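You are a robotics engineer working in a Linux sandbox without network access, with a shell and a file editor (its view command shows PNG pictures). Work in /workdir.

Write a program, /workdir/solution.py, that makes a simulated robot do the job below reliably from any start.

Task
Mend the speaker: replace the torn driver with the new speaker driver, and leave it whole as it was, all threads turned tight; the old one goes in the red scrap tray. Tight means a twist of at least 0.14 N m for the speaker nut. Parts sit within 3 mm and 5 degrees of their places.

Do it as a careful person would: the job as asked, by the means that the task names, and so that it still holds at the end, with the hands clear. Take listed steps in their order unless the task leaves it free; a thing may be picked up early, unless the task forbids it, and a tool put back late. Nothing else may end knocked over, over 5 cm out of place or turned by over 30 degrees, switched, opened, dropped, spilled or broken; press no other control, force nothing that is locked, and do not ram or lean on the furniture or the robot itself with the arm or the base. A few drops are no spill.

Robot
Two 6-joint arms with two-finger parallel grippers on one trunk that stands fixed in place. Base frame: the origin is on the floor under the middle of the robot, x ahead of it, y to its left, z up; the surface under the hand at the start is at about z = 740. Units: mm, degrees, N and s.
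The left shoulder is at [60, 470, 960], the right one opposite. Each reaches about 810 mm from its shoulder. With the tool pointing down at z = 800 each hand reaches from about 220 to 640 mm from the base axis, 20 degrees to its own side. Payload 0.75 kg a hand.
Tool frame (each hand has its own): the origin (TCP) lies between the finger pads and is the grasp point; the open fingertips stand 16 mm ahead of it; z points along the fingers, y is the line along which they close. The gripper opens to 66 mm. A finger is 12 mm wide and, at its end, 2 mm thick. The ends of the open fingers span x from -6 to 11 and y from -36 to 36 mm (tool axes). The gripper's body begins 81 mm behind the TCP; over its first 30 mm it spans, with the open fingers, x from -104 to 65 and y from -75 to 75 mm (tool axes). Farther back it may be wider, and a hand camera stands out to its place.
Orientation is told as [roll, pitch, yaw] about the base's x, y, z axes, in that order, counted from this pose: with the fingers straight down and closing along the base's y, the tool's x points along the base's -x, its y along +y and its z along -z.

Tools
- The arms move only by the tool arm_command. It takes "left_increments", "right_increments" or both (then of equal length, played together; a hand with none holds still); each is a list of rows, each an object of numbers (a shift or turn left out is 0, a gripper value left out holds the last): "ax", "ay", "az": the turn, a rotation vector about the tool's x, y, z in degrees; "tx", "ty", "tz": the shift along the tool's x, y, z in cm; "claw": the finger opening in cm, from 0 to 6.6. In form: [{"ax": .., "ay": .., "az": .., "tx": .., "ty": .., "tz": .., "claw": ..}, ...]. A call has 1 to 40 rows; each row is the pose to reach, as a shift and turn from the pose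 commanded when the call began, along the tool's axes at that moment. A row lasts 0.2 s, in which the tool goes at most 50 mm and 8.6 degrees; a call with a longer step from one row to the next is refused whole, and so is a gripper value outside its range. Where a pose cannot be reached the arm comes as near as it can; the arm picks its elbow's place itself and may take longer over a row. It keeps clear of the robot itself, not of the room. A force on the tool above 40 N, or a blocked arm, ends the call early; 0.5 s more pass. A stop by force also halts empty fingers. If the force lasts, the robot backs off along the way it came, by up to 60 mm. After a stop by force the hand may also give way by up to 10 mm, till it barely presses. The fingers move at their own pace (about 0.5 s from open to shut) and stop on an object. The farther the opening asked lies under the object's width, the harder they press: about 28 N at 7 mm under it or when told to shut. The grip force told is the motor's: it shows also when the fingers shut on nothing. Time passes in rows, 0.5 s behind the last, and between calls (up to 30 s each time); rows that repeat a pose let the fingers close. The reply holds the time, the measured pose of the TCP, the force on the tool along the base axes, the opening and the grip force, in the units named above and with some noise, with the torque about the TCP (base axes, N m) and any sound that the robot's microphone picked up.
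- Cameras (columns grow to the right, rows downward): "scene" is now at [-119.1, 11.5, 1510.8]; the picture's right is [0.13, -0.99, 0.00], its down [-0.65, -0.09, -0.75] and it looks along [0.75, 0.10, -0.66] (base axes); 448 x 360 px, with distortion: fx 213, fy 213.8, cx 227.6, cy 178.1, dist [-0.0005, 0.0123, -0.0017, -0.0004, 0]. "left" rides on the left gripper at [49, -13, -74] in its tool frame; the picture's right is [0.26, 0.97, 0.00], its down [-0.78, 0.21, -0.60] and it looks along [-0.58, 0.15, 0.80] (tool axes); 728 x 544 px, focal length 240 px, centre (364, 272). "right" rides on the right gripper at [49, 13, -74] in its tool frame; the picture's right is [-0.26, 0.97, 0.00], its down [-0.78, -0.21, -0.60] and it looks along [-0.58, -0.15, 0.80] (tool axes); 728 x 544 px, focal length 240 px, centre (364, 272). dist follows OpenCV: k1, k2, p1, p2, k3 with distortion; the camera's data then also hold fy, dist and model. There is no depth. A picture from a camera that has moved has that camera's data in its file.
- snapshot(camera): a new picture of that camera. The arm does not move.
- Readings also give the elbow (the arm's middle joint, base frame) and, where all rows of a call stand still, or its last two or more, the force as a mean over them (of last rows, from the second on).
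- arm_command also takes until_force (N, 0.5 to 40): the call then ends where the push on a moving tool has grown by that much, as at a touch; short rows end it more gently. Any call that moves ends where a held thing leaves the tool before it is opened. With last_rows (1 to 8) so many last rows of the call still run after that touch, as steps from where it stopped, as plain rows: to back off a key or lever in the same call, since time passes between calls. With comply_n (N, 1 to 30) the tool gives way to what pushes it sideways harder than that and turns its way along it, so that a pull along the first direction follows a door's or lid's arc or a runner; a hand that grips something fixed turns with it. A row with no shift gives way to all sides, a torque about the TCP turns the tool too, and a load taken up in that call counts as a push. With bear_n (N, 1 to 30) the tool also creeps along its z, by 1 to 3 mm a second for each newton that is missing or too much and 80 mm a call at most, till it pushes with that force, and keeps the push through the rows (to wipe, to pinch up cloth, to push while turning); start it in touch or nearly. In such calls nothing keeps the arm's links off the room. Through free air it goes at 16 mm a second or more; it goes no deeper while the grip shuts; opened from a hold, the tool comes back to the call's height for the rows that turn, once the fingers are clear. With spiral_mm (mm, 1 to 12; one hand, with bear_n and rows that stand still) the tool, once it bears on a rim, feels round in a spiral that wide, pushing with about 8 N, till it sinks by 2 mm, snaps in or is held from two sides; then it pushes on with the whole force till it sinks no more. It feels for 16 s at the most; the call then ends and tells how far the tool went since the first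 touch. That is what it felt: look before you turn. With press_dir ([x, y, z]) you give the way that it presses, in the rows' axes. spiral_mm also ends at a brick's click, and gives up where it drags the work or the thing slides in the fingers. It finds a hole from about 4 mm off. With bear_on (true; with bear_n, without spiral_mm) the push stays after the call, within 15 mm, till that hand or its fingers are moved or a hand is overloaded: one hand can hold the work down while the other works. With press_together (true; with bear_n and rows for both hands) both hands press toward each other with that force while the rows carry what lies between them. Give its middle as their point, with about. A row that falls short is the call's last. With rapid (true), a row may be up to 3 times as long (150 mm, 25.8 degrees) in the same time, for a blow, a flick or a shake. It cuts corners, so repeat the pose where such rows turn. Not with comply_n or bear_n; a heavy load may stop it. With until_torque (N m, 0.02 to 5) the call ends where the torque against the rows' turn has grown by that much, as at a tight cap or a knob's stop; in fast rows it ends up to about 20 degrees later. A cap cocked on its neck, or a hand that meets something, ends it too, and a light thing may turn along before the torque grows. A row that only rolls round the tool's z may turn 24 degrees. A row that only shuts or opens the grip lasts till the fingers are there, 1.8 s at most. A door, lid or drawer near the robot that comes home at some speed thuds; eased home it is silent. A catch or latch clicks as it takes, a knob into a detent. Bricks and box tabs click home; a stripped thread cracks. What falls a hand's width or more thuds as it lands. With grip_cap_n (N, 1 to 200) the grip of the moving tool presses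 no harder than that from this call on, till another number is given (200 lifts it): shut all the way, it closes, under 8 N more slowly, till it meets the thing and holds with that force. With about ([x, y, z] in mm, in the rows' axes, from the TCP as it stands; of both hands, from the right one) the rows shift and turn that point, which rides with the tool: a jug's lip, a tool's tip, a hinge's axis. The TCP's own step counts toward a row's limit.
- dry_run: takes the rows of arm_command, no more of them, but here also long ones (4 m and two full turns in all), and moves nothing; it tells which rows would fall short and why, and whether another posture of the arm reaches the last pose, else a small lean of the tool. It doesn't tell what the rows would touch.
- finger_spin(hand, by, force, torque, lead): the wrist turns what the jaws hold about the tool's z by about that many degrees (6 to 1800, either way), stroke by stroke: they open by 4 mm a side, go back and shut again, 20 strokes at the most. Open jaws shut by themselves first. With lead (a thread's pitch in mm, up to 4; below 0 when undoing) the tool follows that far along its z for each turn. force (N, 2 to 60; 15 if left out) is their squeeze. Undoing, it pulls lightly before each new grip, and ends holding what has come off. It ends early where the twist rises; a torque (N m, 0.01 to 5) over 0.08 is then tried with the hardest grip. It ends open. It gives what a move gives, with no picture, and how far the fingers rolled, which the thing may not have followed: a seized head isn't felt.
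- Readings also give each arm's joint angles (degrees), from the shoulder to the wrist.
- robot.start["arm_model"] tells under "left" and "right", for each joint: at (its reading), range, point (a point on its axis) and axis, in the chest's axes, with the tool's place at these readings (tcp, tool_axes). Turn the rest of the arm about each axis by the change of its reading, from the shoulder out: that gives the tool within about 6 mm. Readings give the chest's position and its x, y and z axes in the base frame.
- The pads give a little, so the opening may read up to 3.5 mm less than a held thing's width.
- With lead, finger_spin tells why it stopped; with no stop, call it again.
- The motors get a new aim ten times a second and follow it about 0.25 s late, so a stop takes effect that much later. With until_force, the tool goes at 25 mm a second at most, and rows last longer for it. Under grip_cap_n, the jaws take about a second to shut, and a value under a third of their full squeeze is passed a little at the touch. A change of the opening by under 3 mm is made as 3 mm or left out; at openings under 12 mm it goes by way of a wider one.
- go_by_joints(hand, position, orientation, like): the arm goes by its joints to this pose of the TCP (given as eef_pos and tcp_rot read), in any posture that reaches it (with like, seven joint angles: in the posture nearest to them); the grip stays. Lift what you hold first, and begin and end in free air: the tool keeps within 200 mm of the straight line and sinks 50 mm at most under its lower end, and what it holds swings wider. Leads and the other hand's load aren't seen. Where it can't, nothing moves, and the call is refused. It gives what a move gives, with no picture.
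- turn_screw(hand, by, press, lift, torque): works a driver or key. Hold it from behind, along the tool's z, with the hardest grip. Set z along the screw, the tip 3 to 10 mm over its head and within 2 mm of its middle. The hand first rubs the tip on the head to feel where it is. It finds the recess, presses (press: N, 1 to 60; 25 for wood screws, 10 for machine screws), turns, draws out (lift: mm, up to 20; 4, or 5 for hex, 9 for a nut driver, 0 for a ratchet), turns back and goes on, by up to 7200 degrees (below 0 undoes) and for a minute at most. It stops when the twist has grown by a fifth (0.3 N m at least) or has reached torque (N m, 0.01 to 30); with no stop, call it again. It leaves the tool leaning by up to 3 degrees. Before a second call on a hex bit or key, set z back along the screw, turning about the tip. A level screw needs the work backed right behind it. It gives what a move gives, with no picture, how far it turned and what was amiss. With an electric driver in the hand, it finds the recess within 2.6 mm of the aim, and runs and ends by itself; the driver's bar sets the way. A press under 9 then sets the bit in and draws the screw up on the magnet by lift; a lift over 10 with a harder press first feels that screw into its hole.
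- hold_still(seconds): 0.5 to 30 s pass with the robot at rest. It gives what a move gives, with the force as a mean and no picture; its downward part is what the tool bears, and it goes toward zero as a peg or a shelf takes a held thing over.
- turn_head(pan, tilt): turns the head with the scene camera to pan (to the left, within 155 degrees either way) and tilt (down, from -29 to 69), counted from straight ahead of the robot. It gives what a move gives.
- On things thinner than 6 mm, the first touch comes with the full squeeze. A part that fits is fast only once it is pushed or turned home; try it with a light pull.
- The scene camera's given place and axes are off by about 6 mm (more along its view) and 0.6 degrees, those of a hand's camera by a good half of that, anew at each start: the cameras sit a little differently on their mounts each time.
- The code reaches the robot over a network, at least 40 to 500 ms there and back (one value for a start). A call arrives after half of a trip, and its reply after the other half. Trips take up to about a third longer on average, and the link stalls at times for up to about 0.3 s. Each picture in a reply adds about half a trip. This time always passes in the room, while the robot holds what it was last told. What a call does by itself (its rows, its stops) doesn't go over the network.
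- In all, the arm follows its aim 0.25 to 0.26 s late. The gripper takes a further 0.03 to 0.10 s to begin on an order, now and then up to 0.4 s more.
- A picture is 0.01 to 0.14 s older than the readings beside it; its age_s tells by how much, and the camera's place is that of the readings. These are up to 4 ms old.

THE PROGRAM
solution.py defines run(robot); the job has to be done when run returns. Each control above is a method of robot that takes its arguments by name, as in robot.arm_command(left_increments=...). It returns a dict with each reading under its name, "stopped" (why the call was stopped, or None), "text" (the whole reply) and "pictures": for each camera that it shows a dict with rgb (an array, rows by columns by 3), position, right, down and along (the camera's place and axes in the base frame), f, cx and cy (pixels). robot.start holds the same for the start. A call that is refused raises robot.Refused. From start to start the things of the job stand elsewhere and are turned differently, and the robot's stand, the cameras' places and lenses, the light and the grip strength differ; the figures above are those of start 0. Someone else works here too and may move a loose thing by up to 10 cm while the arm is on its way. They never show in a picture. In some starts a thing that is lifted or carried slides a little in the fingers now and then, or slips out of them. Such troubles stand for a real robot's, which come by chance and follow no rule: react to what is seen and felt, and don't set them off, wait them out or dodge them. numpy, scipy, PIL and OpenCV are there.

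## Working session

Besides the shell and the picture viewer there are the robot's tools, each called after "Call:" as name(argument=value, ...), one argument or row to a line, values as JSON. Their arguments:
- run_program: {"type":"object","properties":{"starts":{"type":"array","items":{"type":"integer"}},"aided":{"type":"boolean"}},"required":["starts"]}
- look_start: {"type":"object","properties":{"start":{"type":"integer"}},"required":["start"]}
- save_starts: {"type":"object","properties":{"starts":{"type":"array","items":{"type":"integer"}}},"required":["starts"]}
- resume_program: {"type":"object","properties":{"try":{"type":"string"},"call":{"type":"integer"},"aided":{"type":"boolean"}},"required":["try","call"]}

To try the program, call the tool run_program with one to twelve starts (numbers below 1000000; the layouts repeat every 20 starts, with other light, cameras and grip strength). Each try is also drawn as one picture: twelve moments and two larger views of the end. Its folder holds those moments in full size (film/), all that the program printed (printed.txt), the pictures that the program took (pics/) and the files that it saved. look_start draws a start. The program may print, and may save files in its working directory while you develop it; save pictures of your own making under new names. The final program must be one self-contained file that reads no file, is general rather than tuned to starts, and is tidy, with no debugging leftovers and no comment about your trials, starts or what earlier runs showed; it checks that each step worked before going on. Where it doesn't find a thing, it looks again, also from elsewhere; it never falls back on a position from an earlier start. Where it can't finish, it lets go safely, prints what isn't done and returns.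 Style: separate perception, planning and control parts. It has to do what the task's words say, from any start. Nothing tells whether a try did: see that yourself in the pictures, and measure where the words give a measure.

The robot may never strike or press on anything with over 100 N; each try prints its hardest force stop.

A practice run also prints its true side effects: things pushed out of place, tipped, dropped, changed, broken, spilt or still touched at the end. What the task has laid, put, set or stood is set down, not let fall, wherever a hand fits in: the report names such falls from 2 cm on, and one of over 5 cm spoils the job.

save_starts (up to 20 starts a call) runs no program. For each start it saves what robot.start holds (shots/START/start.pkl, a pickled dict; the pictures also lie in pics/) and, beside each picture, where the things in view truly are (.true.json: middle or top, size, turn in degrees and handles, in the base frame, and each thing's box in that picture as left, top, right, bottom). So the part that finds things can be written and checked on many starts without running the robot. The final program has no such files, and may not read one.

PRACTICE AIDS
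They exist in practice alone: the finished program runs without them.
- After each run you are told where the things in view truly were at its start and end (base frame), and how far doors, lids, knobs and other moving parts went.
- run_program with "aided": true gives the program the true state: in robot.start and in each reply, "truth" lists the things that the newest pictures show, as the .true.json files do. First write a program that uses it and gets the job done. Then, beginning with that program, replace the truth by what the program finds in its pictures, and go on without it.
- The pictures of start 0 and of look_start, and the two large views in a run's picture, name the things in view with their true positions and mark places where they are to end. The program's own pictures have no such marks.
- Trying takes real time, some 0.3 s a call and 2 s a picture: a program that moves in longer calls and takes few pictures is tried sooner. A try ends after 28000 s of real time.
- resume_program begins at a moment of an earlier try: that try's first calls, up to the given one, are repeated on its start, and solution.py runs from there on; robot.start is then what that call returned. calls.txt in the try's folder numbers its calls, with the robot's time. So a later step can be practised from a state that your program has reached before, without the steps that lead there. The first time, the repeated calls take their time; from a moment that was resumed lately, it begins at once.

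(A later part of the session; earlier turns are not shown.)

```bash
cd /workdir; sed -n '522,556p' runs/036_start113/log.txt | sed "s/  */ /g" | cut -c1-330; echo; sed -n '255,312p' runs/036_start116/log.txt | sed "s/  */ /g" | cut -c1-300
```

```text
 l #350 t=1006.0 n=16 p=[340.9 -2.6 840.1] q6=-135 lag=[-0.2 0.2 0.5 -0.2 -0.3 -0.2] F=[ 1.8 -2.9 2.3] T=[0.01 0.05 0.09] w=20.4 g=32.5 {'rapid': True, 'until_torque': 0.12} <body 324.0 68.0 789.0 y-77.0 t0> <clamp 324.0 68.0 815.0 y-77.0 t0> <nut 270.0 131.0 756.0 y165.0 t0> <nut 340.0 0.0 826.0 y153.0 t0>
 proud 0.77 twist 0.09
 l #351 t=1007.4 n=4 p=[340.3 -0.4 844.9] q6=-135 lag=[ 0.3 -0.6 -0.8 -0.1 0.2 0.3] F=[ 0.5 -1.5 -2.7] T=[-0.04 -0.01 -0.01] w=44.4 g=0.1 <body 324.0 68.0 789.0 y-77.0 t0> <clamp 324.0 68.0 815.0 y-77.0 t0> <nut 270.0 131.0 756.0 y165.0 t0> <nut 340.0 0.0 827.0 y153.0 t0>
 l #352 t=1013.7 n=28 p=[344.3 -0.3 837.9] q6=134 lag=[-0. 0.2 -0.1 0.1 -0.1 0.1] F=[-2.8 2.9 0.1] T=[-0.09 -0.02 0.01] w=44.4 g=0.4 {'rapid': True} <body 324.0 68.0 789.0 y-77.0 t0> <clamp 324.0 69.0 816.0 y-77.0 t0> <nut 270.0 131.0 756.0 y165.0 t0> <nut 340.0 0.0 827.0 y153.0 t0>
 XERR [ 0. -0.3 -0.9]
 l #353 t=1014.9 n=2 p=[344. -0.3 837.9] q6=134 lag=[-0. 0.1 -0. 0. -0.2 0.1] F=[-1.1 1. -0.6] T=[ 0.04 -0.05 0.02] w=20.4 g=33.2 <body 324.0 68.0 790.0 y-77.0 t0> <clamp 324.0 69.0 816.0 y-77.0 t0> <nut 270.0 131.0 756.0 y165.0 t0> <nut 340.0 0.0 827.0 y153.0 t0>
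 l #354 t=1018.5 n=9 p=[345.1 -3.3 838.7] q6=15 lag=[-0.2 0.8 -0.7 -0.2 0.4 -0.2] F=[-5. 4.9 0.8] T=[-0.11 -0.15 0.04] w=20.4 g=32.9 {'rapid': True, 'until_torque': 0.12} <body 324.0 70.0 790.0 y-78.0 t1> <clamp 325.0 70.0 816.0 y-78.0 t1> <nut 270.0 131.0 756.0 y165.0 t0> <nut 340.0 1.0 827.0 y33.0 t1>
 proud 0.5 twist 0.04
 l #355 t=1019.5 n=2 p=[345.5 -2.4 839.1] q6=15 lag=[ 0.1 -0. 0.1 0. -0.3 0. ] F=[-0.3 0.2 -0.8] T=[ 0.02 -0.04 0.01] w=38.4 g=0.0 <body 324.0 69.0 789.0 y-78.0 t0> <clamp 323.0 69.0 815.0 y-77.0 t0> <nut 270.0 131.0 756.0 y165.0 t0> <nut 339.0 1.0 826.0 y33.0 t0>
 l #356 t=1020.9 n=4 p=[344.7 -0.2 860.6] q6=15 lag=[ 0.1 -0.9 -0.5 0.1 -0.1 0. ] F=[ 0.3 -0.3 -3.1] T=[-0.08 -0.01 -0.05] w=38.4 g=0.0 <body 324.0 69.0 789.0 y-78.0 t0> <clamp 323.0 69.0 815.0 y-77.0 t0> <nut 270.0 131.0 756.0 y165.0 t0> <nut 339.0 1.0 826.0 y33.0 t0>
==== STEP 12 screwing the second nut on and tight call 356 real 1573 cpu 64
 l #357 t=1024.7 n=15 p=[274.4 127. 839.5] q6=78 lag=[ 0.2 1.3 -0.1 0.1 0.4 -0.1] F=[-0.7 -1.3 1.8] T=[ 0. 0.07 -0.02] w=66.0 g=0.0 <body 324.0 69.0 789.0 y-78.0 t0> <clamp 323.0 69.0 815.0 y-77.0 t0> <nut 270.0 131.0 756.0 y165.0 t0> <nut 339.0 1.0 826.0 y33.0 t0>
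SEE 66 l nut n=29 share=0.93 shape 0 step [ 0.5 -1.3 -0.9 -0. -0. 0. ] surprise 0
 at [273.4 127.5 750. ] 0.2 off [ 1.2 0.3 -0.1 -2.3 -2.3 0.9] err [ 3.4 -3.5] 0.0
 l #359 t=1026.4 n=3 p=[274.7 124.1 801.2] q6=82 lag=[-0.2 2.7 0.3 0.2 -1.3 0. ] F=[-6.5 7.8 25.9] T=[ 0.69 -0.1 0.2 ] w=39.2 g=4.0 <body 324.0 69.0 789.0 y-78.0 t0> <clamp 323.0 69.0 815.0 y-77.0 t0> <nut 270.0 131.0 756.0 y165.0 t0>
SEE 67 l nut n=29 share=1.00 shape 0 step [-0.6 -0.3 1.1 -0.1 0.1 0. ] surprise 0
 at [273.4 127.5 750. ] 0.2 off [ 1.2 0.3 -0.1 -2.3 -2.3 0.9] err [ 3.4 -3.5] 0.0
 l #361 t=1029.1 n=21 p=[274.8 123.8 801.3] q6=83 lag=[0. 0. 0. 0. 0. 0.] F=[-2.6 2.2 6.7] T=[ 0.09 -0.05 0.05] w=38.3 g=1.2 stopped in row 8 (left hand): the force on the tool passed its limit at 43 N (the readings are from after the stop) <body 324.0 69.0 789.0 y-78.0 t0> <clamp 323.0 69.0 815.0 y-78.0 t0> <nut 270.0 131.0 756
TROUBLE the left hand was stopped 
 l #362 t=1030.7 n=2 p=[274.7 123.2 801.8] q6=83 lag=[-0. 0. 0.1 -0.1 -0. 0. ] F=[ 0.4 0.3 -0.1] T=[-0.05 -0.03 -0.01] w=54.3 g=0.0 <body 324.0 69.0 789.0 y-78.0 t0> <clamp 323.0 69.0 815.0 y-78.0 t0> <nut 270.0 131.0 756.0 y165.0 t0>
 l #363 t=1032.0 n=3 p=[274.9 124.8 830.2] q6=79 lag=[ 0.1 -0.9 -0.4 0.3 0.3 -0.2] F=[-1.1 -1. -3.8] T=[-0.01 -0.02 0.03] w=54.3 g=0.2 <body 324.0 69.0 789.0 y-78.0 t0> <clamp 323.0 69.0 815.0 y-78.0 t0> <nut 270.0 131.0 756.0 y165.0 t0>
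 l #364 t=1033.4 n=1 p=[273.5 128.7 835. ] q6=76 lag=[-0.1 -0.8 -0.5 -0.4 0.6 0.6] F=[-0.9 0.5 -3.5] T=[-0.06 -0.03 0.01] w=66.0 g=0.0 <body 324.0 69.0 789.0 y-78.0 t0> <clamp 323.0 69.0 815.0 y-78.0 t0> <nut 270.0 131.0 756.0 y165.0 t0>
SEE 68 l nut n=29 share=0.90 shape 0 step [ 0.1 -0.3 -0.2 0.1 0. -0. ] surprise 0
 at [273.4 127. 750. ] 0.2 off [ 1.2 0.3 -0.1 -2.3 -2.3 0.9] err [ 3.4 -4. ] 0.0
 l #366 t=1035.2 n=3 p=[274.9 123.7 801. ] q6=82 lag=[-0.3 2.4 0.8 0.3 -2.1 0.1] F=[-8.9 9.9 31.6] T=[ 0.83 -0.13 0.22] w=39.7 g=5.9 <body 324.0 69.0 789.0 y-78.0 t0> <clamp 323.0 69.0 815.0 y-78.0 t0> <nut 270.0 131.0 756.0 y165.0 t0>
SEE 69 l nut n=30 share=0.93 shape 0 step [-0.5 0.3 1.2 -0.1 -0. 0. ] surprise 1
 at [273.4 127.5 750. ] 0.2 off [ 1.2 0.4 -0.1 -2.3 -2.2 0.9] err [ 3.4 -3.5] 0.0
 l #368 t=1036.9 n=21 p=[274.8 124.5 800.9] q6=82 lag=[0. 0. 0. 0. 0. 0.] F=[-1.5 2.1 6.4] T=[ 0.13 -0.06 0.07] w=38.2 g=1.4 stopped in row 3 (left hand): the force on the tool passed its limit at 47 N (the readings are from after the stop) <body 324.0 69.0 789.0 y-78.0 t0> <clamp 323.0 69.0 815.0 y-78.0 t0> <nut 270.0 131.0 756
TROUBLE the left hand was stopped 
 l #369 t=1038.6 n=2 p=[274.6 123.6 801.2] q6=82 lag=[-0. 0. 0. -0.1 0.1 0. ] F=[-0.1 -2. -0.9] T=[0.05 0.01 0.05] w=54.0 g=0.1 <body 324.0 69.0 789.0 y-78.0 t0> <clamp 323.0 69.0 815.0 y-78.0 t0> <nut 270.0 131.0 756.0 y165.0 t0>
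 l #370 t=1039.9 n=3 p=[274.5 125.5 829. ] q6=79 lag=[-0. -0.9 -0.5 0.5 0.3 -0.6] F=[-0.2 0.5 -3.3] T=[-0.05 -0.02 0.05] w=54.0 g=0.1 <body 324.0 69.0 789.0 y-78.0 t0> <clamp 323.0 69.0 815.0 y-78.0 t0> <nut 270.0 131.0 756.0 y165.0 t0>
 l #371 t=1041.4 n=1 p=[273.8 127.8 836.2] q6=77 lag=[-0.3 -0.8 -0.4 0.1 0.3 -0.2] F=[-0.4 -0.5 -2.4] T=[ 0. -0.03 0. ] w=66.0 g=0.0 <body 324.0 69.0 789.0 y-78.0 t0> <clamp 323.0 69.0 815.0 y-78.0 t0> <nut 270.0 131.0 756.0 y165.0 t0>
 SCAN [(0, [274.0, 127.0, 750.0], 0, 0.71), (0, [274.0, 127.0, 750.0], 0, 0.71), (0, [274.0, 127.0, 750.0], 0, 0.71), (0, [274.0, 127.0, 750.0], 0, 0.71)]
SEE 70 l nut n=29 share=0.86 shape 0 step [ 0.3 -0. -0.1 0.1 0. -0. ] surprise 0
 at [273.6 127.4 750. ] 0.2 off [ 1.2 0.4 -0.1 -2.3 -2.3 0.9] err [ 3.6 -3.6] 0.0

 XERR [0.1 0.2 0. ]
 l #175 t=478.8 n=2 p=[336.3 160.2 842.4] q6=-134 lag=[-0. 0.1 -0.1 -0. 0.1 0.1] F=[ 2. -1.8 -0.1] T=[0.06 0.1 0.02] w=20.4 g=30.6 <body 354.0 91.0 789.0 y-84.0 t0> <nut 347.0 161.0 830.0 y73.0 t0>
 l #176 t=482.6 n=16 p=[339.9 163.3 842.9] q6=134 lag=[ 0. 0. 0.1 -0.2 -0.6 0.4] F=[-1.9 1.3 3.6] T=[-0.06 0.06 -0.1 ] w=20.4 g=31.1 {'rapid': True} <body 354.0 92.0 789.0 y-84.0 t0> <nut 347.0 161.0 831.0 y-17.0 t0>
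 proud 4.96 twist -0.1
 l #177 t=483.9 n=4 p=[339.4 164.6 851. ] q6=135 lag=[ 0.3 -0.6 -0.4 -0.1 0.1 0. ] F=[ 0.7 0.1 -2.7] T=[-0.08 -0.03 -0.03] w=44.3 g=0.1 <body 354.0 92.0 789.0 y-84.0 t0> <nut 347.0 161.0 831.0 y-17.0 t0>
 l #178 t=490.2 n=28 p=[337.1 159.7 842.5] q6=-135 lag=[-0. -0. 0.1 -0.1 0.2 0.1] F=[ 0.8 -0.2 -1.2] T=[-0.05 -0.04 0.04] w=44.3 g=0.1 {'rapid': True} <body 354.0 92.0 789.0 y-84.0 t0> <nut 347.0 161.0 831.0 y-17.0 t0>
 XERR [-0.3 -0.7 -0.5]
 l #179 t=491.4 n=2 p=[337.1 160.5 842.7] q6=-135 lag=[-0. 0. 0. 0.1 0. 0.1] F=[ 1.5 -1.6 -0.2] T=[0. 0.06 0.03] w=20.4 g=31.2 <body 354.0 91.0 789.0 y-84.0 t0> <nut 347.0 161.0 831.0 y-18.0 t0>
 l #180 t=494.8 n=10 p=[340.9 158. 844.1] q6=-6 lag=[-0.2 0.3 -0.2 0. -0.4 0.4] F=[-3. 3.6 -1. ] T=[-0.04 -0.07 -0.03] w=20.4 g=31.0 {'rapid': True, 'until_torque': 0.12} <body 354.0 91.0 789.0 y-84.0 t0> <nut 347.0 161.0 832.0 y110.0 t0>
 proud 5.0 twist -0.03
 l #181 t=501.0 n=28 p=[343. 155.8 849.1] q6=-7 lag=[ 0. 0. -0.1 -0. 0.1 0.1] F=[-0.9 0. -0.6] T=[-0.07 -0.06 -0.03] w=20.4 g=31.4 <body 354.0 91.0 789.0 y-84.0 t0> <nut 349.0 158.0 837.0 y110.0 t1>
PULL 5.0 [-0.9 0. -0.6]
SEE 22 l nut n=22 share=1.00 held [-0.5 0. -0.2 -0.1 0. 0. ]
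 l #183 t=504.5 n=26 p=[342.5 156.3 869.6] q6=-7 lag=[0. 0. 0. 0. 0. 0.] F=[-0.1 0.6 1.1] T=[ 0.03 0.08 -0.03] w=0.0 g=23.5 stopped in row 13 (left hand): the held thing left the tool <body 354.0 91.0 789.0 y-84.0 t0> <nut 359.0 140.0 831.0 y27.0 t90> <nut 289.0 12.0 756.0 y164.0 t0>
TROUBLE the nut slipped out of the fingers 
 l #184 t=505.7 n=2 p=[342.7 156.5 869.4] q6=-7 lag=[-0. -0. -0. 0.1 0.1 -0.1] F=[ 1.2 -0.8 0. ] T=[0. 0.04 0.01] w=38.0 g=0.2 <body 354.0 91.0 789.0 y-84.0 t0> <nut 359.0 140.0 831.0 y27.0 t90> <nut 289.0 12.0 756.0 y164.0 t0>
 l #185 t=506.9 n=3 p=[341.4 157.7 896.4] q6=-7 lag=[ 0. -0.9 -0.6 -0.1 0.3 0. ] F=[-0.4 0. -1.8] T=[ 0.01 -0.07 -0.02] w=38.0 g=0.0 <body 354.0 91.0 789.0 y-84.0 t0> <nut 359.0 140.0 831.0 y27.0 t90> <nut 289.0 12.0 756.0 y164.0 t0>
 l #186 t=513.4 n=29 p=[349.1 60.4 916.1] q6=148 lag=[ 0.3 0.5 -0.6 0.1 0.3 0.3] F=[-3.8 6.4 -2. ] T=[-0.09 -0.01 -0.07] w=65.9 g=0.0 <body 354.0 91.0 789.0 y-84.0 t0> <nut 359.0 140.0 831.0 y27.0 t90> <nut 289.0 12.0 756.0 y164.0 t0>
SEE 23 l speaker n=142 share=0.99 shape 0 step [ 1.1 -0.1 0.2 0.1 0. 0.7] surprise 0
 at [347.7 88.1 750. ] 95.1 off [ 0.2 -0.2 0.3 0.4 1.4 1. ] err [-6.3 -2.9] -0.9
SEE 24 l nut n=30 share=1.00 part [-12. -9. -4.9 0.5 -3.6 0. ]
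 l #188 t=522.0 n=29 p=[339. 166.2 903.5] q6=-7 lag=[-0.2 -0.9 0.8 -0.1 -0.2 -0.2] F=[ 3.2 -3.9 -1.1] T=[-0.07 0. 0.05] w=65.9 g=0.1 <body 354.0 91.0 789.0 y-84.0 t0> <nut 359.0 140.0 831.0 y27.0 t90> <nut 289.0 12.0 756.0 y164.0 t0>
SEE 25 l speaker n=146 share=0.86 shape 0 step [-2.9 3. 0.7 -0.1 0.2 -0. ] surprise 4
 at [346.7 88.8 750. ] 95.2 off [ 0.2 -0.1 -0. 0.4 1.5 1.2] err [-7.3 -2.2] -0.8
 l #190 t=523.8 n=3 p=[351.3 147. 849. ] q6=-6 lag=[ 0.5 0.7 -0.7 0.1 -0.1 0.6] F=[-2.5 3.8 1. ] T=[ 0.05 0. -0.08] w=38.0 g=0.0 <body 354.0 91.0 789.0 y-84.0 t0> <nut 359.0 140.0 831.0 y27.0 t90>
 SCAN []
SEE 26 l speaker n=43 share=0.74 shape 0 step [-0.1 0.4 1.5 -0.4 0.2 -0. ] surprise 3
 at [347.2 89.6 750. ] 95.2 off [ 0.3 0. -0.1 0.2 1.5 1.3] err [-6.8 -1.4] -0.8
 l #192 t=530.5 n=19 p=[353. 143.9 850.6] q6=-7 lag=[ 0. -0.2 0. -0.2 0.2 0.2] F=[ 1.7 -1.4 -1.3] T=[-0.06 -0.01 0.03] w=38.0 g=0.0 <body 354.0 91.0 789.0 y-84.0 t0> <nut 359.0 140.0 831.0 y27.0 t90> <nut 289.0 12.0 756.0 y164.0 t0>
 settle [-0. 0.7 1.2 0.2 -0.1 0.1]
 l #193 t=535.7 n=23 p=[353.3 143.1 837.5] q6=-6 lag=[-0.1 0.5 0.2 -0.1 -0.3 -0. ] F=[-1.9 1.7 1.1] T=[-0.02 0. 0.05] w=38.0 g=0.4 <body 354.0 91.0 789.0 y-84.0 t0> <nut 358.0 141.0 831.0 y27.0 t90> <nut 289.0 12.0 756.0 y164.0 t0>
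 settle [-0.4 1.5 -4.6 0.3 0.2 -0. ]
 l #194 t=540.3 n=20 p=[354.8 142.6 837.3] q6=-6 lag=[-0. 0.4 0.3 0.1 -0. 0. ] F=[ 0.9 -1.2 6.9] T=[-0.07 0.19 0. ] w=38.0 g=0.2 <body 354.0 91.0 789.0 y-84.0 t0> <nut 358.0 141.0 831.0 y27.0 t90> <nut 289.0 12.0 756.0 y164.0 t0>
 settle [-1.9 2. -4.4 0.5 0.5 0.1]
 l #195 t=544.9 n=20 p=[354.4 143.9 837.2] q6=-6 lag=[ 0.1 0.4 0.3 0. -0.3 0. ] F=[-2.1 1.6 7.1] T=[-0.07 0.07 0.03] w=38.0 g=0.2 <body 354.0 91.0 789.0 y-84.0 t0> <nut 358.0 141.0 831.0 y28.0 t90> <nut 289.0 12.0 756.0 y164.0 t0>
 settle [-1.5 0.7 -4.3 0.3 0.3 -0. ]
 l #196 t=549.5 n=20 p=[354.6 143.6 837.2] q6=-7 lag=[ 0.1 0.5 0.2 -0. -0. 0.2] F=[-0.9 1.7 12.4] T=[-0.17 0.23 -0.15] w=37.8 g=0.0 <body 354.0 91.0 789.0 y-84.0 t0> <nut 358.0 141.0 831.0 y28.0 t90> <nut 289.0 12.0 756.0 y164.0 t0>
 settle [-1.7 1. -4.3 0.5 0.4 0.1]
 l #197 t=550.7 n=2 p=[350.7 139.6 836.8] q6=-7 lag=[-0.5 0.2 0.2 -0.4 -0.1 0.1] F=[-1.3 -0.5 11. ] T=[-0.07 0.22 0. ] w=20.4 g=30.7 <body 354.0 91.0 789.0 y-84.0 t0> <nut 359.0 140.0 831.0 y32.0 t90> <nut 289.0 12.0 756.0 y164.0 t0>
SEE 27 l nut n=27 share=0.48 held [-15.6 0.3 -0.1 -0. 0.1 0. ]
 l #199 t=557.3 n=27 p=[348.9 142.2 853.1] q6=-6 lag=[-0. -1. -0.4 0.1 0.3 -0.3] F=[ 0.3 0.1 -1. ] T=[0. 0.04 0.01] w=20.4 g=31.1 <body 354.0 91.0 789.0 y-84.0 t0> <nut 357.0 142.0 847.0 y29.0 t91> <nut 289.0 12.0 756.0 y164.0 t0>
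 l #200 t=560.4 n=12 p=[291.7 216.8 778.9] q6=-14 lag=[-0.3 -0.6 0.5 0.3 -0.1 -0.5] F=[ 0. -1.9 2.3] T=[0.03 0.03 0.05] w=20.4 g=30.7 <body 354.0 91.0 789.0 y-84.0 t0> <nut 299.0 216.0 773.0 y32.0 t89> <nut 289.0 12.0 756.0 y164.0 t0>
SEE 28 l nut n=26 share=0.77 held [-8.7 0.4 -8.8 -2.9 17.1 0.9]
 l #202 t=563.6 n=10 p=[287.2 223.2 769.5] q6=-64 lag=[0. 0. 0. 0. 0. 0.] F=[-0.5 1.1 0.3] T=[ 0.02 -0.06 -0.04] w=20.4 g=30.5 stopped in row 10 (left hand): the force on the tool passed its limit at 48 N (the readings are from after the stop) <body 354.0 91.0 789.0 y-84.0 t0> <nut 295.0 221.0 765.0
TROUBLE the left hand was stopped 
 l #203 t=564.6 n=2 p=[286.8 223.2 769.5] q6=-64 lag=[ 0. -0. 0. 0.3 -0.2 -0.2] F=[-1.5 1.3 0.9] T=[-0.02 -0.05 0.01] w=20.4 g=30.5 <body 354.0 91.0 789.0 y-84.0 t0> <nut 295.0 221.0 765.0 y72.0 t70>
 l #204 t=565.8 n=3 p=[286.4 224.1 798.1] q6=-51 lag=[ 0.7 -1.1 -0.2 -1.5 -0.2 1.8] F=[-1.1 1. -3.5] T=[ 0.01 -0.06 -0.03] w=20.4 g=31.0 <body 354.0 91.0 789.0 y-84.0 t0> <nut 295.0 222.0 793.0 y71.0 t70>
 l #205 t=568.9 n=11 p=[327.7 257.3 772.8] q6=-62 lag=[ 0.7 -0.1 0.9 1.1 -1. -1.2] F=[ 1.8 -0.6 2.2] T=[0. 0.1 0.04] w=6.7 g=0.1 <body 354.0 91.0 789.0 y-84.0 t0> <nut 324.0 274.0 756.0 y102.0 t0>
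TROUBLE the nut slipped out of the fingers 
 l #206 t=569.8 n=2 p=[326.7 257. 772. ] q6=-62 lag=[-0.1 -0.1 -0. -0.3 -0. 0.1] F=[-2.9 2.1 2.2] T=[ 0.02 -0.03 0.09] w=38.0 g=0.0 <body 354.0 91.0 789.0 y-84.0 t0> <nut 324.0 275.0 756.0 y102.0 t0>
 l #207 t=571.0 n=3 p=[326.5 258. 799.2] q6=-52 lag=[ 0.4 -1.4 0.1 0.4 -0.2 -0.4] F=[ 0.3 0.9 -3.3] T=[-0.01 -0.09 -0.03] w=38.0 g=0.1 <body 354.0 91.0 789.0 y-84.0 t0> <nut 324.0 275.0 756.0 y102.0 t0>
 l #208 t=573.8 n=11 p=[330.3 254.1 910.4] q6=-2 lag=[ 0.5 -0.1 -0.3 -0. -0.1 0.5] F=[-2.8 2.9 -0.5] T=[-0.06 -0.06 -0.07] w=65.9 g=0.0 <body 354.0 91.0 789.0 y-84.0 t0> <nut 324.0 275.0 756.0 y102.0 t0>
 SCAN [(0, [318.0, 274.0, 750.0], 90, 0.73), (0, [318.0, 274.0, 750.0], 90, 0.73), (0, [318.0, 274.0, 750.0], 90, 0.73), (0, [318.0, 274.0, 750.0], 90, 0.73), (0, [318.0, 274.0, 749.0], 90, 0.7)]
SEE 29 l nut n=21 share=0.90 shape 0 step [-12.7 22.4 -0.6 -0. 0. 0. ] surprise 1
 LIES 0
 at [318.2 273.6 750. ] 90.2 off [ 0.3 0. -0.1 0.2 1.5 1.3] err [-5.8 -1.4] 0.0
==== STEP 6 taking the clamp plate off call 209 real 1043 cpu 42
 l #210 t=587.0 n=28 p=[350.1 65.4 885.9] q6=148 lag=[ 0.5 -0.5 0.1 0.1 -0.5 0.4] F=[-3.7 5.5 -0.4] T=[ 0.02 -0.05 -0.05] w=65.9 g=0.0 <body 354.0 91.0 789.0 y-84.0 t0> <clamp 354.0 92.0 815.0 y-84.0 t0>
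```

```bash
cd /workdir; sed -n '24,62p' runs/036_start107/log.txt | sed "s/  */ /g" | cut -c1-280; echo; sed -n '545,575p' runs/036_start119/log.txt | sed "s/  */ /g" | cut -c1-260;echo; sed -n '799,825p' runs/036_start119/log.txt | sed "s/  */ /g" | cut -c1-260
```

```text
 r #15 t=50.7 n=19 p=[513.1 -96.1 858.5] q6=-66 lag=[ 0. -0.5 0.2 0.1 0.1 0. ] F=[ 7.1 5. -0.5] T=[-0.04 0.01 -0.03] w=65.9 g=0.1 <body 521.0 -102.0 789.0 y-87.0 t0> <driver 445.0 188.0 763.0 y90.0 t0>
 settle [-0.7 0.3 4.5 0.2 -0.1 0. ]
 r #16 t=55.4 n=19 p=[511.9 -95.7 863.8] q6=-66 lag=[-0.1 0.3 -0.3 0. 0.2 -0. ] F=[ 2.2 0.4 -0.3] T=[-0.01 -0.03 -0.04] w=65.9 g=0.0 <body 521.0 -102.0 789.0 y-87.0 t0> <driver 445.0 188.0 763.0 y90.0 t0>
 settle [ 0.5 -0.1 -0.8 -0. 0.1 0. ]
 r #17 t=57.2 n=5 p=[513.1 -95. 844. ] q6=-67 lag=[-0.2 0.9 0.2 -0.2 0. 0.1] F=[1. 0.9 1.6] T=[-0.08 0.07 0.01] w=65.9 g=0.1 <body 521.0 -102.0 789.0 y-87.0 t0> <driver 445.0 188.0 763.0 y90.0 t0>
 ASTRIDE [ 0.6 0.8 1.9 0.5 -0.2 0.1] [1.4 0.7 1.5]
 r #18 t=64.2 n=30 p=[511.3 -96.1 798.1] q6=-69 lag=[-0.1 -0.2 0. 0.1 -0.2 0.1] F=[ 0.4 0.3 -0.6] T=[-0.07 0. -0.01] w=65.9 g=0.0 <body 521.0 -102.0 789.0 y-87.0 t0> <driver 445.0 188.0 763.0 y90.0 t0>
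 settle [ 1.1 0.3 2.1 0.2 -0.2 -0.2]
 r #19 t=68.9 n=19 p=[513.5 -94.2 800.7] q6=-69 lag=[-0.1 -0.2 0.5 0.1 -0. -0.1] F=[ 2.3 1.9 -0.7] T=[-0.06 0.03 -0.01] w=65.9 g=0.1 <body 521.0 -102.0 789.0 y-87.0 t0> <driver 445.0 188.0 763.0 y90.0 t0>
 settle [-1.1 -1.6 -0.5 -0.1 0.2 -0. ]
 r #20 t=70.4 n=2 p=[512.7 -94.6 800.4] q6=-69 lag=[-0. -0.1 0.2 0.1 -0.2 -0. ] F=[-1.6 -0.2 -0.1] T=[ 0.23 -0.04 0.12] w=55.8 g=33.2 <body 522.0 -102.0 789.0 y-87.0 t0> <driver 445.0 188.0 763.0 y90.0 t0>
SEE 5 r speaker n=28 share=0.64 held [-0.4 -0. -0. -0.1 -0.2 0.1]
 r #22 t=77.6 n=25 p=[ 502.2 -102.7 818.9] q6=-69 lag=[ 0.1 -0.7 -0.9 0.3 -0.1 0. ] F=[-1.4 -0.9 -8. ] T=[ 0.03 -0.11 0.06] w=55.8 g=33.9 <body 512.0 -110.0 808.0 y-87.0 t1> <driver 445.0 188.0 763.0 y90.0 t0>
 r #23 t=79.6 n=17 p=[454.2 -74.4 800.8] q6=-61 lag=[0. 0. 0. 0. 0. 0.] F=[-2.6 2. -1.8] T=[-0.21 0.02 0.05] w=55.8 g=33.5 stopped in row 6 (right hand): the arm was blocked <body 463.0 -82.0 790.0 y-89.0 t1> <driver 445.0 188.0 763.0 y90.0 t0>
TROUBLE the right hand was stopped 
 r #24 t=80.8 n=2 p=[463. -81.4 802.9] q6=-60 lag=[ 1. -1.2 -0.3 0.6 -0.5 -0.5] F=[-4.1 -3.3 -6.4] T=[ 0.07 -0.07 0.04] w=55.8 g=32.7 <body 472.0 -89.0 792.0 y-90.0 t1> <driver 445.0 188.0 763.0 y90.0 t0>
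 r #25 t=82.3 n=3 p=[468.2 -86.5 828.4] q6=-58 lag=[ 0.8 -2.5 -0.7 0.9 0. -0.8] F=[ 0.2 0.4 -11.5] T=[ 0.05 -0.07 0.05] w=55.8 g=34.0 <body 477.0 -94.0 817.0 y-92.0 t1> <driver 445.0 188.0 763.0 y90.0 t0>
 r #26 t=86.4 n=16 p=[366.9 93.7 816.3] q6=-35 lag=[ 1.1 -1.2 0.4 1. -0.7 -0.6] F=[ -6.4 -12.2 -6.1] T=[ 0.12 -0.02 0.09] w=55.8 g=33.0 <body 379.0 88.0 805.0 y-91.0 t3> <driver 445.0 188.0 763.0 y90.0 t0>
SEE 6 r speaker n=36 share=0.86 held [-0. 0. -0.1 0.1 -2.6 -0.1]
 r #28 t=89.8 n=8 p=[369.9 94.4 800.5] q6=-33 lag=[ 1.6 -1.4 1.3 0.4 -1.6 -0.7] F=[ -5.2 -11. -1.7] T=[-0.19 0.15 0.02] w=55.8 g=33.1 <body 381.0 88.0 790.0 y-92.0 t1> <driver 445.0 188.0 763.0 y90.0 t0>
 r #29 t=91.3 n=3 p=[370. 94.7 800.2] q6=-33 lag=[ 1.5 -0. 2.9 0.3 -1.4 -0.9] F=[ 3.4 2.3 13.1] T=[-0.32 0.65 0.37] w=55.8 g=33.0 <body 381.0 88.0 790.0 y-92.0 t1> <driver 445.0 188.0 763.0 y90.0 t0>
 r #30 t=92.6 n=2 p=[375.1 92.5 797.2] q6=-32 lag=[ 0.5 -2. 3.5 0.2 -2.4 -0.8] F=[-2. -2.7 1.8] T=[-0.13 0.03 0.07] w=65.9 g=0.3 <body 382.0 88.0 789.0 y-92.0 t0> <driver 445.0 188.0 763.0 y90.0 t0>
 r #31 t=95.3 n=9 p=[375.7 90.3 852.4] q6=-29 lag=[ 0.4 -2.9 4.6 -0. -2.5 -0.7] F=[-2.5 -1.9 -0.4] T=[ 0.07 -0.02 0.09] w=65.9 g=0.3 <body 382.0 88.0 789.0 y-92.0 t0> <driver 445.0 188.0 763.0 y90.0 t0>
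TROUBLE the right hand cannot reach [376. 90. 902.] 
 r #32 t=96.6 n=2 p=[376.1 90.2 852.7] q6=-28 lag=[ 0.1 -1.3 2.7 -0.1 -1.5 -0.6] F=[-1. 0.6 0.8] T=[-0.12 -0.01 0.05] w=65.9 g=0.5 <body 382.0 88.0 789.0 y-92.0 t0> <driver 445.0 188.0 763.0 y90.0 t0>
 r #33 t=98.3 n=4 p=[371.7 77.1 871.3] q6=-28 lag=[ 0.4 -3.1 2.8 0.2 -1.3 -1.3] F=[ 6.5 11.9 -0.4] T=[-0.05 0.04 -0.08] w=65.9 g=0.0 <body 382.0 88.0 789.0 y-92.0 t0> <driver 445.0 188.0 763.0 y90.0 t0>
 r #34 t=104.2 n=25 p=[ 333. -472.9 1000.8] q6=-1 lag=[ 0.8 0.3 -1.1 -0.9 -0.5 0.1] F=[-0.1 0.6 -2.7] T=[ 0.04 -0.06 -0.06] w=65.9 g=0.1 <body 382.0 88.0 789.0 y-92.0 t0> <driver 445.0 188.0 763.0 y90.0 t0>
 l #35 t=108.4 n=16 p=[370.2 123. 904.5] q6=-41 lag=[ 0.4 -0.2 -0.5 0.7 -0.2 -0.6] F=[-5.3 5. 0.1] T=[-0.03 -0.06 0.05] w=65.9 g=0.1 <body 382.0 88.0 789.0 y-92.0 t0> <driver 445.0 188.0 763.0 y90.0 t0>
SEE 7 l speaker n=88 share=0.94 shape 0 step [ 6.1 -7.3 2.7 -2. 0.6 3.5] surprise 2
 at [371.6 90.4 750. ] 90.5 off [ 0.8 0.1 0.5 -3.2 2.4 -1.4] err [-10.4 2.4] 2.5
 l #37 t=111.0 n=3 p=[371.7 91.5 853.8] q6=-37 lag=[ 0.4 -0.3 -0.2 0.9 -0.5 0. ] F=[-4. 4.3 0.6] T=[ 0.07 0.01 -0.06] w=65.9 g=0.1 <body 382.0 88.0 789.0 y-92.0 t0> <driver 445.0 188.0 763.0 y90.0 t0>
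SEE 8 l speaker n=66 share=0.97 shape 0 step [-1.3 0.4 -0.3 -0.4 0.3 0.1] surprise 3
 at [369.6 92.2 750. ] 89.4 off [ 1. -0.1 0.8 -3.6 2.5 -2.2] err [-12.4 4.2] 1.4
 l #39 t=116.8 n=20 p=[368.8 91.8 856. ] q6=-37 lag=[ 0.1 -0.8 0. 0.1 -0.4 -0.4] F=[-1.3 0.9 -0.9] T=[-0.05 0.02 0. ] w=65.9 g=0.0 <body 382.0 88.0 789.0 y-92.0 t0> <driver 445.0 188.0 763.0 y90.0 t0>
 settle [ 0.9 -2.7 7. -1. -0.7 -0.5]
 l #40 t=121.8 n=20 p=[369.9 89.2 859.4] q6=-38 lag=[ 0. -0.5 0.1 0. 0.2 0.1] F=[ 2.7 -3.2 -0.5] T=[-0.05 0.02 0. ] w=65.9 g=0.0 <body 382.0 88.0 789.0 y-92.0 t0> <driver 445.0 188.0 763.0 y90.0 t0>
 settle [-0.3 0. 3.6 -0.2 -0.1 0.1]
 l #41 t=126.4 n=19 p=[369.1 89.4 863.8] q6=-38 lag=[-0. 0.2 -0.2 -0.1 0.1 0.1] F=[ 1. -0.5 -0.6] T=[ 0.01 0.05 -0.01] w=65.9 g=0.1 <body 382.0 88.0 789.0 y-92.0 t0> <driver 445.0 188.0 763.0 y90.0 t0>
 settle [ 0.5 -0.2 -0.8 0.1 0. 0.1]

 l #362 t=1114.2 n=9 p=[331.7 29.6 838.5] q6=14 lag=[-0.5 0.6 -0.4 -0.4 -0.1 -0.6] F=[-2.7 1.8 0.5] T=[-0.03 0.01 0.1 ] w=20.3 g=32.8 {'rapid': True, 'until_torque': 0.12} <body 328.0 103.0 790.0 y-87.0 t1> <clamp 328.0 103.0 816.0 y-87.0 t1> <nut 275.0 161.0 
 proud 0.5 twist 0.1
 l #363 t=1115.3 n=2 p=[332.6 30.1 838.2] q6=14 lag=[ 0. -0.1 0.1 0.2 -0.1 -0.1] F=[ 2.9 -4.6 -0.3] T=[ 0.09 0.01 -0.07] w=38.2 g=0.0 <body 327.0 103.0 789.0 y-87.0 t0> <clamp 326.0 103.0 815.0 y-87.0 t0> <nut 275.0 161.0 756.0 y164.0 t0> <nut 330.0 33.0 826.0
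 l #364 t=1116.9 n=4 p=[329.7 32.8 857.6] q6=14 lag=[ 0. -0.8 -1. -0.1 0.2 -0.3] F=[-0.2 0.4 -3.2] T=[-0.04 0.03 -0.02] w=38.2 g=0.1 <body 327.0 103.0 789.0 y-87.0 t0> <clamp 326.0 103.0 815.0 y-87.0 t0> <nut 275.0 161.0 756.0 y164.0 t0> <nut 330.0 33.0 826.0 
==== STEP 12 screwing the second nut on and tight call 364 real 1704 cpu 61
TROUBLE the nut is out of reach 
 l #365 t=1118.2 n=2 p=[329.7 32.6 858.5] q6=14 lag=[-0. 0.1 -0. 0. -0. -0. ] F=[ 1.8 -4.4 1.1] T=[ 0.07 -0.01 -0.02] w=54.2 g=0.1 <body 327.0 103.0 789.0 y-87.0 t0> <clamp 326.0 103.0 815.0 y-87.0 t0> <nut 275.0 161.0 756.0 y164.0 t0> <nut 330.0 33.0 826.0 y6
 l #366 t=1119.5 n=3 p=[327.7 35.4 885.8] q6=14 lag=[-0. -0.8 -0.7 -0. -0.1 0.1] F=[ 0.4 0.2 -2.5] T=[-0.06 -0.01 -0.03] w=54.2 g=0.0 <body 327.0 103.0 789.0 y-87.0 t0> <clamp 326.0 103.0 815.0 y-87.0 t0> <nut 275.0 161.0 756.0 y164.0 t0> <nut 330.0 33.0 826.0
 l #367 t=1122.1 n=9 p=[319.2 127.3 916.9] q6=-30 lag=[-0.3 -0.3 0.4 -0.2 -0.2 -0.5] F=[ 3.5 -5.5 -0.3] T=[0.01 0.03 0.04] w=65.9 g=0.1 <body 327.0 103.0 789.0 y-87.0 t0> <clamp 326.0 103.0 815.0 y-87.0 t0> <nut 275.0 161.0 756.0 y164.0 t0> <nut 330.0 33.0 826
SEE 66 l speaker n=140 share=0.96 shape 0 step [ 1.5 -0.6 0.8 0.1 -0.1 -3.1] surprise 1
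 at [322.9 100.7 750. ] 93.5 off [-1. -0.2 0.1 2.2 1.4 0.1] err [-4.1 -2.3] 0.5
 l #369 t=1124.5 n=3 p=[319.3 99.2 862.3] q6=-31 lag=[ 0. 1. -0.8 0.2 -0.3 -0.8] F=[-3.1 5.4 -0.5] T=[0.04 0.08 0.09] w=65.9 g=0.0 <body 327.0 103.0 789.0 y-87.0 t0> <clamp 326.0 103.0 815.0 y-87.0 t0> <nut 275.0 161.0 756.0 y164.0 t0> <nut 330.0 33.0 826.0 y6
SEE 67 l speaker n=135 share=0.92 shape 0 step [ 0.3 0.1 0.1 0. -0.1 -0. ] surprise 0
 at [323. 100.7 750. ] 93.6 off [-1. -0.2 0.1 2.2 1.4 0.1] err [-4. -2.3] 0.6
 l #371 t=1129.9 n=19 p=[322.4 95.3 865. ] q6=-32 lag=[-0.2 0.2 0.1 -0.1 0.2 -0.1] F=[ 0.3 -0.7 -0.5] T=[-0.01 0. 0.03] w=65.9 g=0.0 <body 327.0 103.0 789.0 y-87.0 t0> <clamp 326.0 103.0 815.0 y-87.0 t0> <nut 275.0 161.0 756.0 y164.0 t0> <nut 330.0 33.0 826.0 
 settle [ 0.8 2.3 -2. 0.5 0.2 -0. ]
 l #372 t=1134.5 n=19 p=[323.2 98.4 863.2] q6=-32 lag=[-0. 0.2 -0.2 0.3 0.2 -0.3] F=[ 0.7 -1.3 -0.7] T=[-0.07 -0.02 -0.02] w=65.9 g=0.1 <body 327.0 103.0 789.0 y-87.0 t0> <clamp 326.0 103.0 815.0 y-87.0 t0> <nut 275.0 161.0 756.0 y164.0 t0> <nut 330.0 33.0 826
 settle [-0. -0.7 -0.2 -0.1 0.2 -0.1]
 l #373 t=1136.3 n=5 p=[324.8 95.4 842. ] q6=-32 lag=[-0.2 0.6 0.6 -0. -0.1 -0.2] F=[ 0.8 -1.3 1.4] T=[0.07 0.02 0.04] w=65.9 g=0.1 <body 327.0 103.0 789.0 y-87.0 t0> <clamp 326.0 103.0 815.0 y-87.0 t0> <nut 275.0 161.0 756.0 y164.0 t0> <nut 330.0 33.0 826.0 y
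 ASTRIDE [ 1.6 -2.3 1. -0.4 -0.1 0. ] [ 2.4 -1.4 0.9]
 l #374 t=1143.1 n=30 p=[325. 97. 799.5] q6=-32 lag=[ 0.1 -0.1 0.4 0.1 -0.1 -0.1] F=[ 2.1 -2.4 -0.8] T=[ 0.04 -0.02 0.02] w=65.9 g=0.0 <body 327.0 103.0 789.0 y-87.0 t0> <clamp 326.0 103.0 815.0 y-87.0 t0> <nut 275.0 161.0 756.0 y164.0 t0> <nut 330.0 33.0 826.
 settle [-1.8 0.7 -0.5 0.1 0.1 -0.2]
 l #375 t=1144.5 n=2 p=[324.9 97. 799.5] q6=-32 lag=[ 0. -0. 0.1 0. -0. 0.1] F=[ 0.8 -2. 0.2] T=[ 0.21 -0.18 0.09] w=55.8 g=33.0 <body 327.0 103.0 789.0 y-87.0 t0> <clamp 326.0 103.0 816.0 y-87.0 t0> <nut 275.0 161.0 756.0 y164.0 t0> <nut 330.0 33.0 826.0 y61.
SEE 68 l speaker n=129 share=0.81 held [ 0.3 -0.2 0.6 -0.2 -0.6 0.3]
 l #377 t=1150.8 n=23 p=[325.4 95.8 816.3] q6=-32 lag=[ 0. -0.8 -0.4 -0.1 -0.3 0.2] F=[ 0.1 0.5 -7.2] T=[ 0.04 -0.01 0.03] w=55.8 g=33.0 <body 327.0 102.0 806.0 y-87.0 t1> <clamp 327.0 102.0 832.0 y-87.0 t1> <nut 275.0 161.0 756.0 y164.0 t0> <nut 330.0 32.0 84
 l #378 t=1153.2 n=8 p=[406.8 88.9 818.7] q6=-42 lag=[-0.3 -0.1 -0. -0.2 -0.5 -0.4] F=[-1.7 0.9 -5. ] T=[0.02 0.02 0.04] w=55.8 g=33.1 <body 409.0 94.0 806.0 y-90.0 t0> <clamp 409.0 94.0 832.0 y-90.0 t0> <nut 275.0 161.0 756.0 y164.0 t0> <nut 408.0 24.0 843.0 
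SEE 69 l speaker n=129 share=0.83 held [ 0. 0. 2.5 -0. 0. -0.1]
 l #380 t=1156.1 n=7 p=[406.5 87.7 804.5] q6=-43 lag=[-0.3 0.1 -0.1 -0.2 -0.4 0.2] F=[-0.4 -1.4 -4. ] T=[ 0.06 -0.02 0. ] w=55.8 g=32.8 <body 409.0 93.0 792.0 y-91.0 t0> <clamp 408.0 93.0 818.0 y-91.0 t0> <nut 408.0 23.0 829.0 y57.0 t0>
 l #381 t=1157.5 n=3 p=[406.1 88.4 802.2] q6=-43 lag=[-0.3 1.3 0.5 -0.1 -0.1 0.2] F=[-1.8 1.1 9. ] T=[ 0.18 -0.36 -0.08] w=55.8 g=32.8 <body 408.0 93.0 789.0 y-91.0 t0> <clamp 408.0 93.0 816.0 y-91.0 t0> <nut 407.0 23.0 826.0 y57.0 t0>
 l #382 t=1158.7 n=2 p=[404.3 89.8 797.5] q6=-43 lag=[ 0. -0.6 0.1 -0.2 -0.4 0. ] F=[ 1.9 -2.7 -2.1] T=[-0.02 0.04 0.03] w=65.5 g=0.0 <body 408.0 93.0 789.0 y-91.0 t0> <clamp 408.0 93.0 815.0 y-91.0 t0> <nut 407.0 23.0 826.0 y57.0 t0>
 l #383 t=1161.3 n=9 p=[400.8 92. 862.2] q6=-43 lag=[-0. -0.8 -1. -0.4 0.2 0.3] F=[-0.3 1. -2.9] T=[ 0. -0.03 0. ] w=65.5 g=0.0 <body 408.0 93.0 789.0 y-91.0 t0> <clamp 408.0 93.0 815.0 y-91.0 t0> <nut 407.0 23.0 826.0 y57.0 t0>

 l #512 t=1520.6 n=2 p=[386.2 31.8 837.2] q6=-32 lag=[-0. -0. 0.1 -0. -0.2 -0. ] F=[-0.3 -0.5 0. ] T=[-0.04 0.06 -0.03] w=38.2 g=0.1 <body 395.0 105.0 789.0 y-96.0 t0> <clamp 395.0 105.0 815.0 y-96.0 t0> <nut 402.0 175.0 826.0 y-116.0 t0> <nut 388.0 35.0 826.0
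 l #513 t=1522.1 n=4 p=[384.4 33.7 856.9] q6=-32 lag=[-0.1 -0.9 -0.7 0. 0.2 -0.1] F=[ 0.1 -1.7 -1.3] T=[-0.05 -0.04 0.07] w=38.2 g=0.1 <body 395.0 105.0 789.0 y-96.0 t0> <clamp 395.0 105.0 815.0 y-96.0 t0> <nut 402.0 175.0 826.0 y-116.0 t0> <nut 388.0 35.0 826
==== STEP 14 pressing the grille on call 513 real 2710 cpu 74
TROUBLE the grille is out of reach 
 l #514 t=1523.3 n=2 p=[385.1 33.2 857.2] q6=-32 lag=[ 0. 0. 0. -0. 0.2 0.1] F=[ 3.5 -4.1 1.3] T=[ 0.03 0.05 -0.06] w=54.2 g=0.0 <body 395.0 105.0 789.0 y-96.0 t0> <grille 482.0 100.0 771.0 y-90.0 t0>
 l #515 t=1524.7 n=3 p=[383.1 35.3 883.8] q6=-32 lag=[ 0. -0.8 -0.8 -0.1 0.1 0. ] F=[-0.7 0.2 -3.5] T=[-0.02 -0.01 -0.1 ] w=54.2 g=0.0 <body 395.0 105.0 789.0 y-96.0 t0> <grille 482.0 100.0 771.0 y-90.0 t0>
 l #516 t=1526.7 n=5 p=[395.1 129.5 914.9] q6=-49 lag=[-0.4 -0.6 0.4 -0.1 0.1 -0.6] F=[ 5. -5.5 0. ] T=[0.02 0.02 0.09] w=65.9 g=0.0 <body 395.0 105.0 789.0 y-96.0 t0> <grille 482.0 100.0 771.0 y-90.0 t0>
SEE 80 l speaker n=140 share=0.96 shape 0 step [ 0.3 -2.5 1.6 -0.1 -0.2 -0.9] surprise 1
 at [391.8 102.7 750. ] 84.4 off [-1. -0.3 0.3 2.3 1.1 0.1] err [-3.2 -2.3] 0.4
 l #518 t=1529.1 n=3 p=[388.8 100.3 862.6] q6=-47 lag=[ 0.2 0.9 -0.6 -0. -0.3 -0.2] F=[-4.2 6. -0.4] T=[ 0.05 0.03 -0.02] w=65.9 g=0.2 <body 395.0 105.0 789.0 y-96.0 t0> <grille 482.0 100.0 771.0 y-90.0 t0>
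SEE 81 l speaker n=134 share=0.94 shape 0 step [ 0.3 0.3 -0.2 -0. -0.1 0. ] surprise 1
 at [392. 103.1 750. ] 84.5 off [-1. -0.3 0.3 2.3 1.1 0.1] err [-3. -1.9] 0.5
 l #520 t=1534.6 n=19 p=[392.3 98.3 863.9] q6=-47 lag=[-0. -0. 0.2 -0.2 0.2 -0.2] F=[ 1.6 -2. -1.7] T=[0.08 0.02 0.05] w=65.9 g=0.1 <body 395.0 105.0 789.0 y-96.0 t0> <grille 482.0 100.0 771.0 y-90.0 t0>
 settle [-0.6 1.9 -0.9 0.4 0.1 -0.3]
 l #521 t=1539.3 n=19 p=[390.3 100.6 862.3] q6=-48 lag=[-0.1 0. -0.1 -0. -0.1 0. ] F=[-0.7 1.6 -1.3] T=[0.01 0. 0.03] w=65.9 g=0.1 <body 395.0 105.0 789.0 y-96.0 t0> <grille 482.0 100.0 771.0 y-90.0 t0>
 settle [ 1.4 -0.4 0.7 -0.2 -0.2 0.1]
 l #522 t=1541.1 n=5 p=[392.6 98.7 842.1] q6=-47 lag=[-0.4 0.8 0.4 0.1 -0. 0.3] F=[-0.2 -1.7 1.6] T=[-0.01 0.06 -0.04] w=65.9 g=0.1 <body 395.0 105.0 789.0 y-96.0 t0> <grille 482.0 100.0 771.0 y-90.0 t0>
 ASTRIDE [ 0.9 -1.5 1.1 -0.2 -0.3 -0. ] [ 1.4 -1. 1.1]
 l #523 t=1547.9 n=30 p=[394.6 100.1 800.1] q6=-48 lag=[ 0.2 -0. 0.3 0.2 0.1 0.1] F=[-1.1 0.2 0.6] T=[ 0.06 0.05 -0.07] w=65.9 g=0.1 <body 395.0 105.0 789.0 y-96.0 t0> <grille 482.0 100.0 771.0 y-90.0 t0>
 settle [-2.9 0.1 -1.1 0.2 0.4 0. ]
 l #524 t=1552.5 n=19 p=[389.4 100.5 799.1] q6=-48 lag=[-0.1 0.1 -0.1 -0.2 -0.4 0.1] F=[-2. 4.4 0.1] T=[-0.02 -0.02 -0.06] w=65.9 g=0.1 <body 395.0 105.0 789.0 y-96.0 t0> <grille 482.0 100.0 771.0 y-90.0 t0>
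 settle [ 2.3 -0.3 -0.1 -0.2 -0.4 0.1]
 l #525 t=1553.9 n=2 p=[390.6 100.8 799.3] q6=-48 lag=[ 0. 0.1 -0.1 -0. 0. 0. ] F=[-1.9 2.9 -0.1] T=[0.01 0.11 0. ] w=55.8 g=33.2 <body 393.0 105.0 790.0 y-96.0 t1> <grille 482.0 100.0 771.0 y-90.0 t0>
SEE 82 l speaker n=129 share=0.78 held [ 0.7 0.2 0.4 -0.7 -0.6 -0.3]
 l #527 t=1560.2 n=23 p=[391.8 99.9 817. ] q6=-48 lag=[ 0. -0.7 -0.6 -0. 0. -0. ] F=[-1.4 2.3 -7.4] T=[-0.05 -0.07 0. ] w=55.8 g=32.9 <body 394.0 104.0 807.0 y-95.0 t1> <grille 482.0 100.0 771.0 y-90.0 t0>
 l #528 t=1562.5 n=8 p=[319.4 72.9 818.7] q6=-33 lag=[-0.1 0.5 -0.7 0.4 0.4 -0.4] F=[ 0.1 -0.4 -3.9] T=[-0.02 -0.01 -0.02] w=55.8 g=33.2 <body 321.0 78.0 809.0 y-90.0 t1> <grille 482.0 100.0 771.0 y-90.0 t0>
SEE 83 l speaker n=129 share=0.67 held [-0.1 0. 0.2 -0. -0.1 0. ]
```

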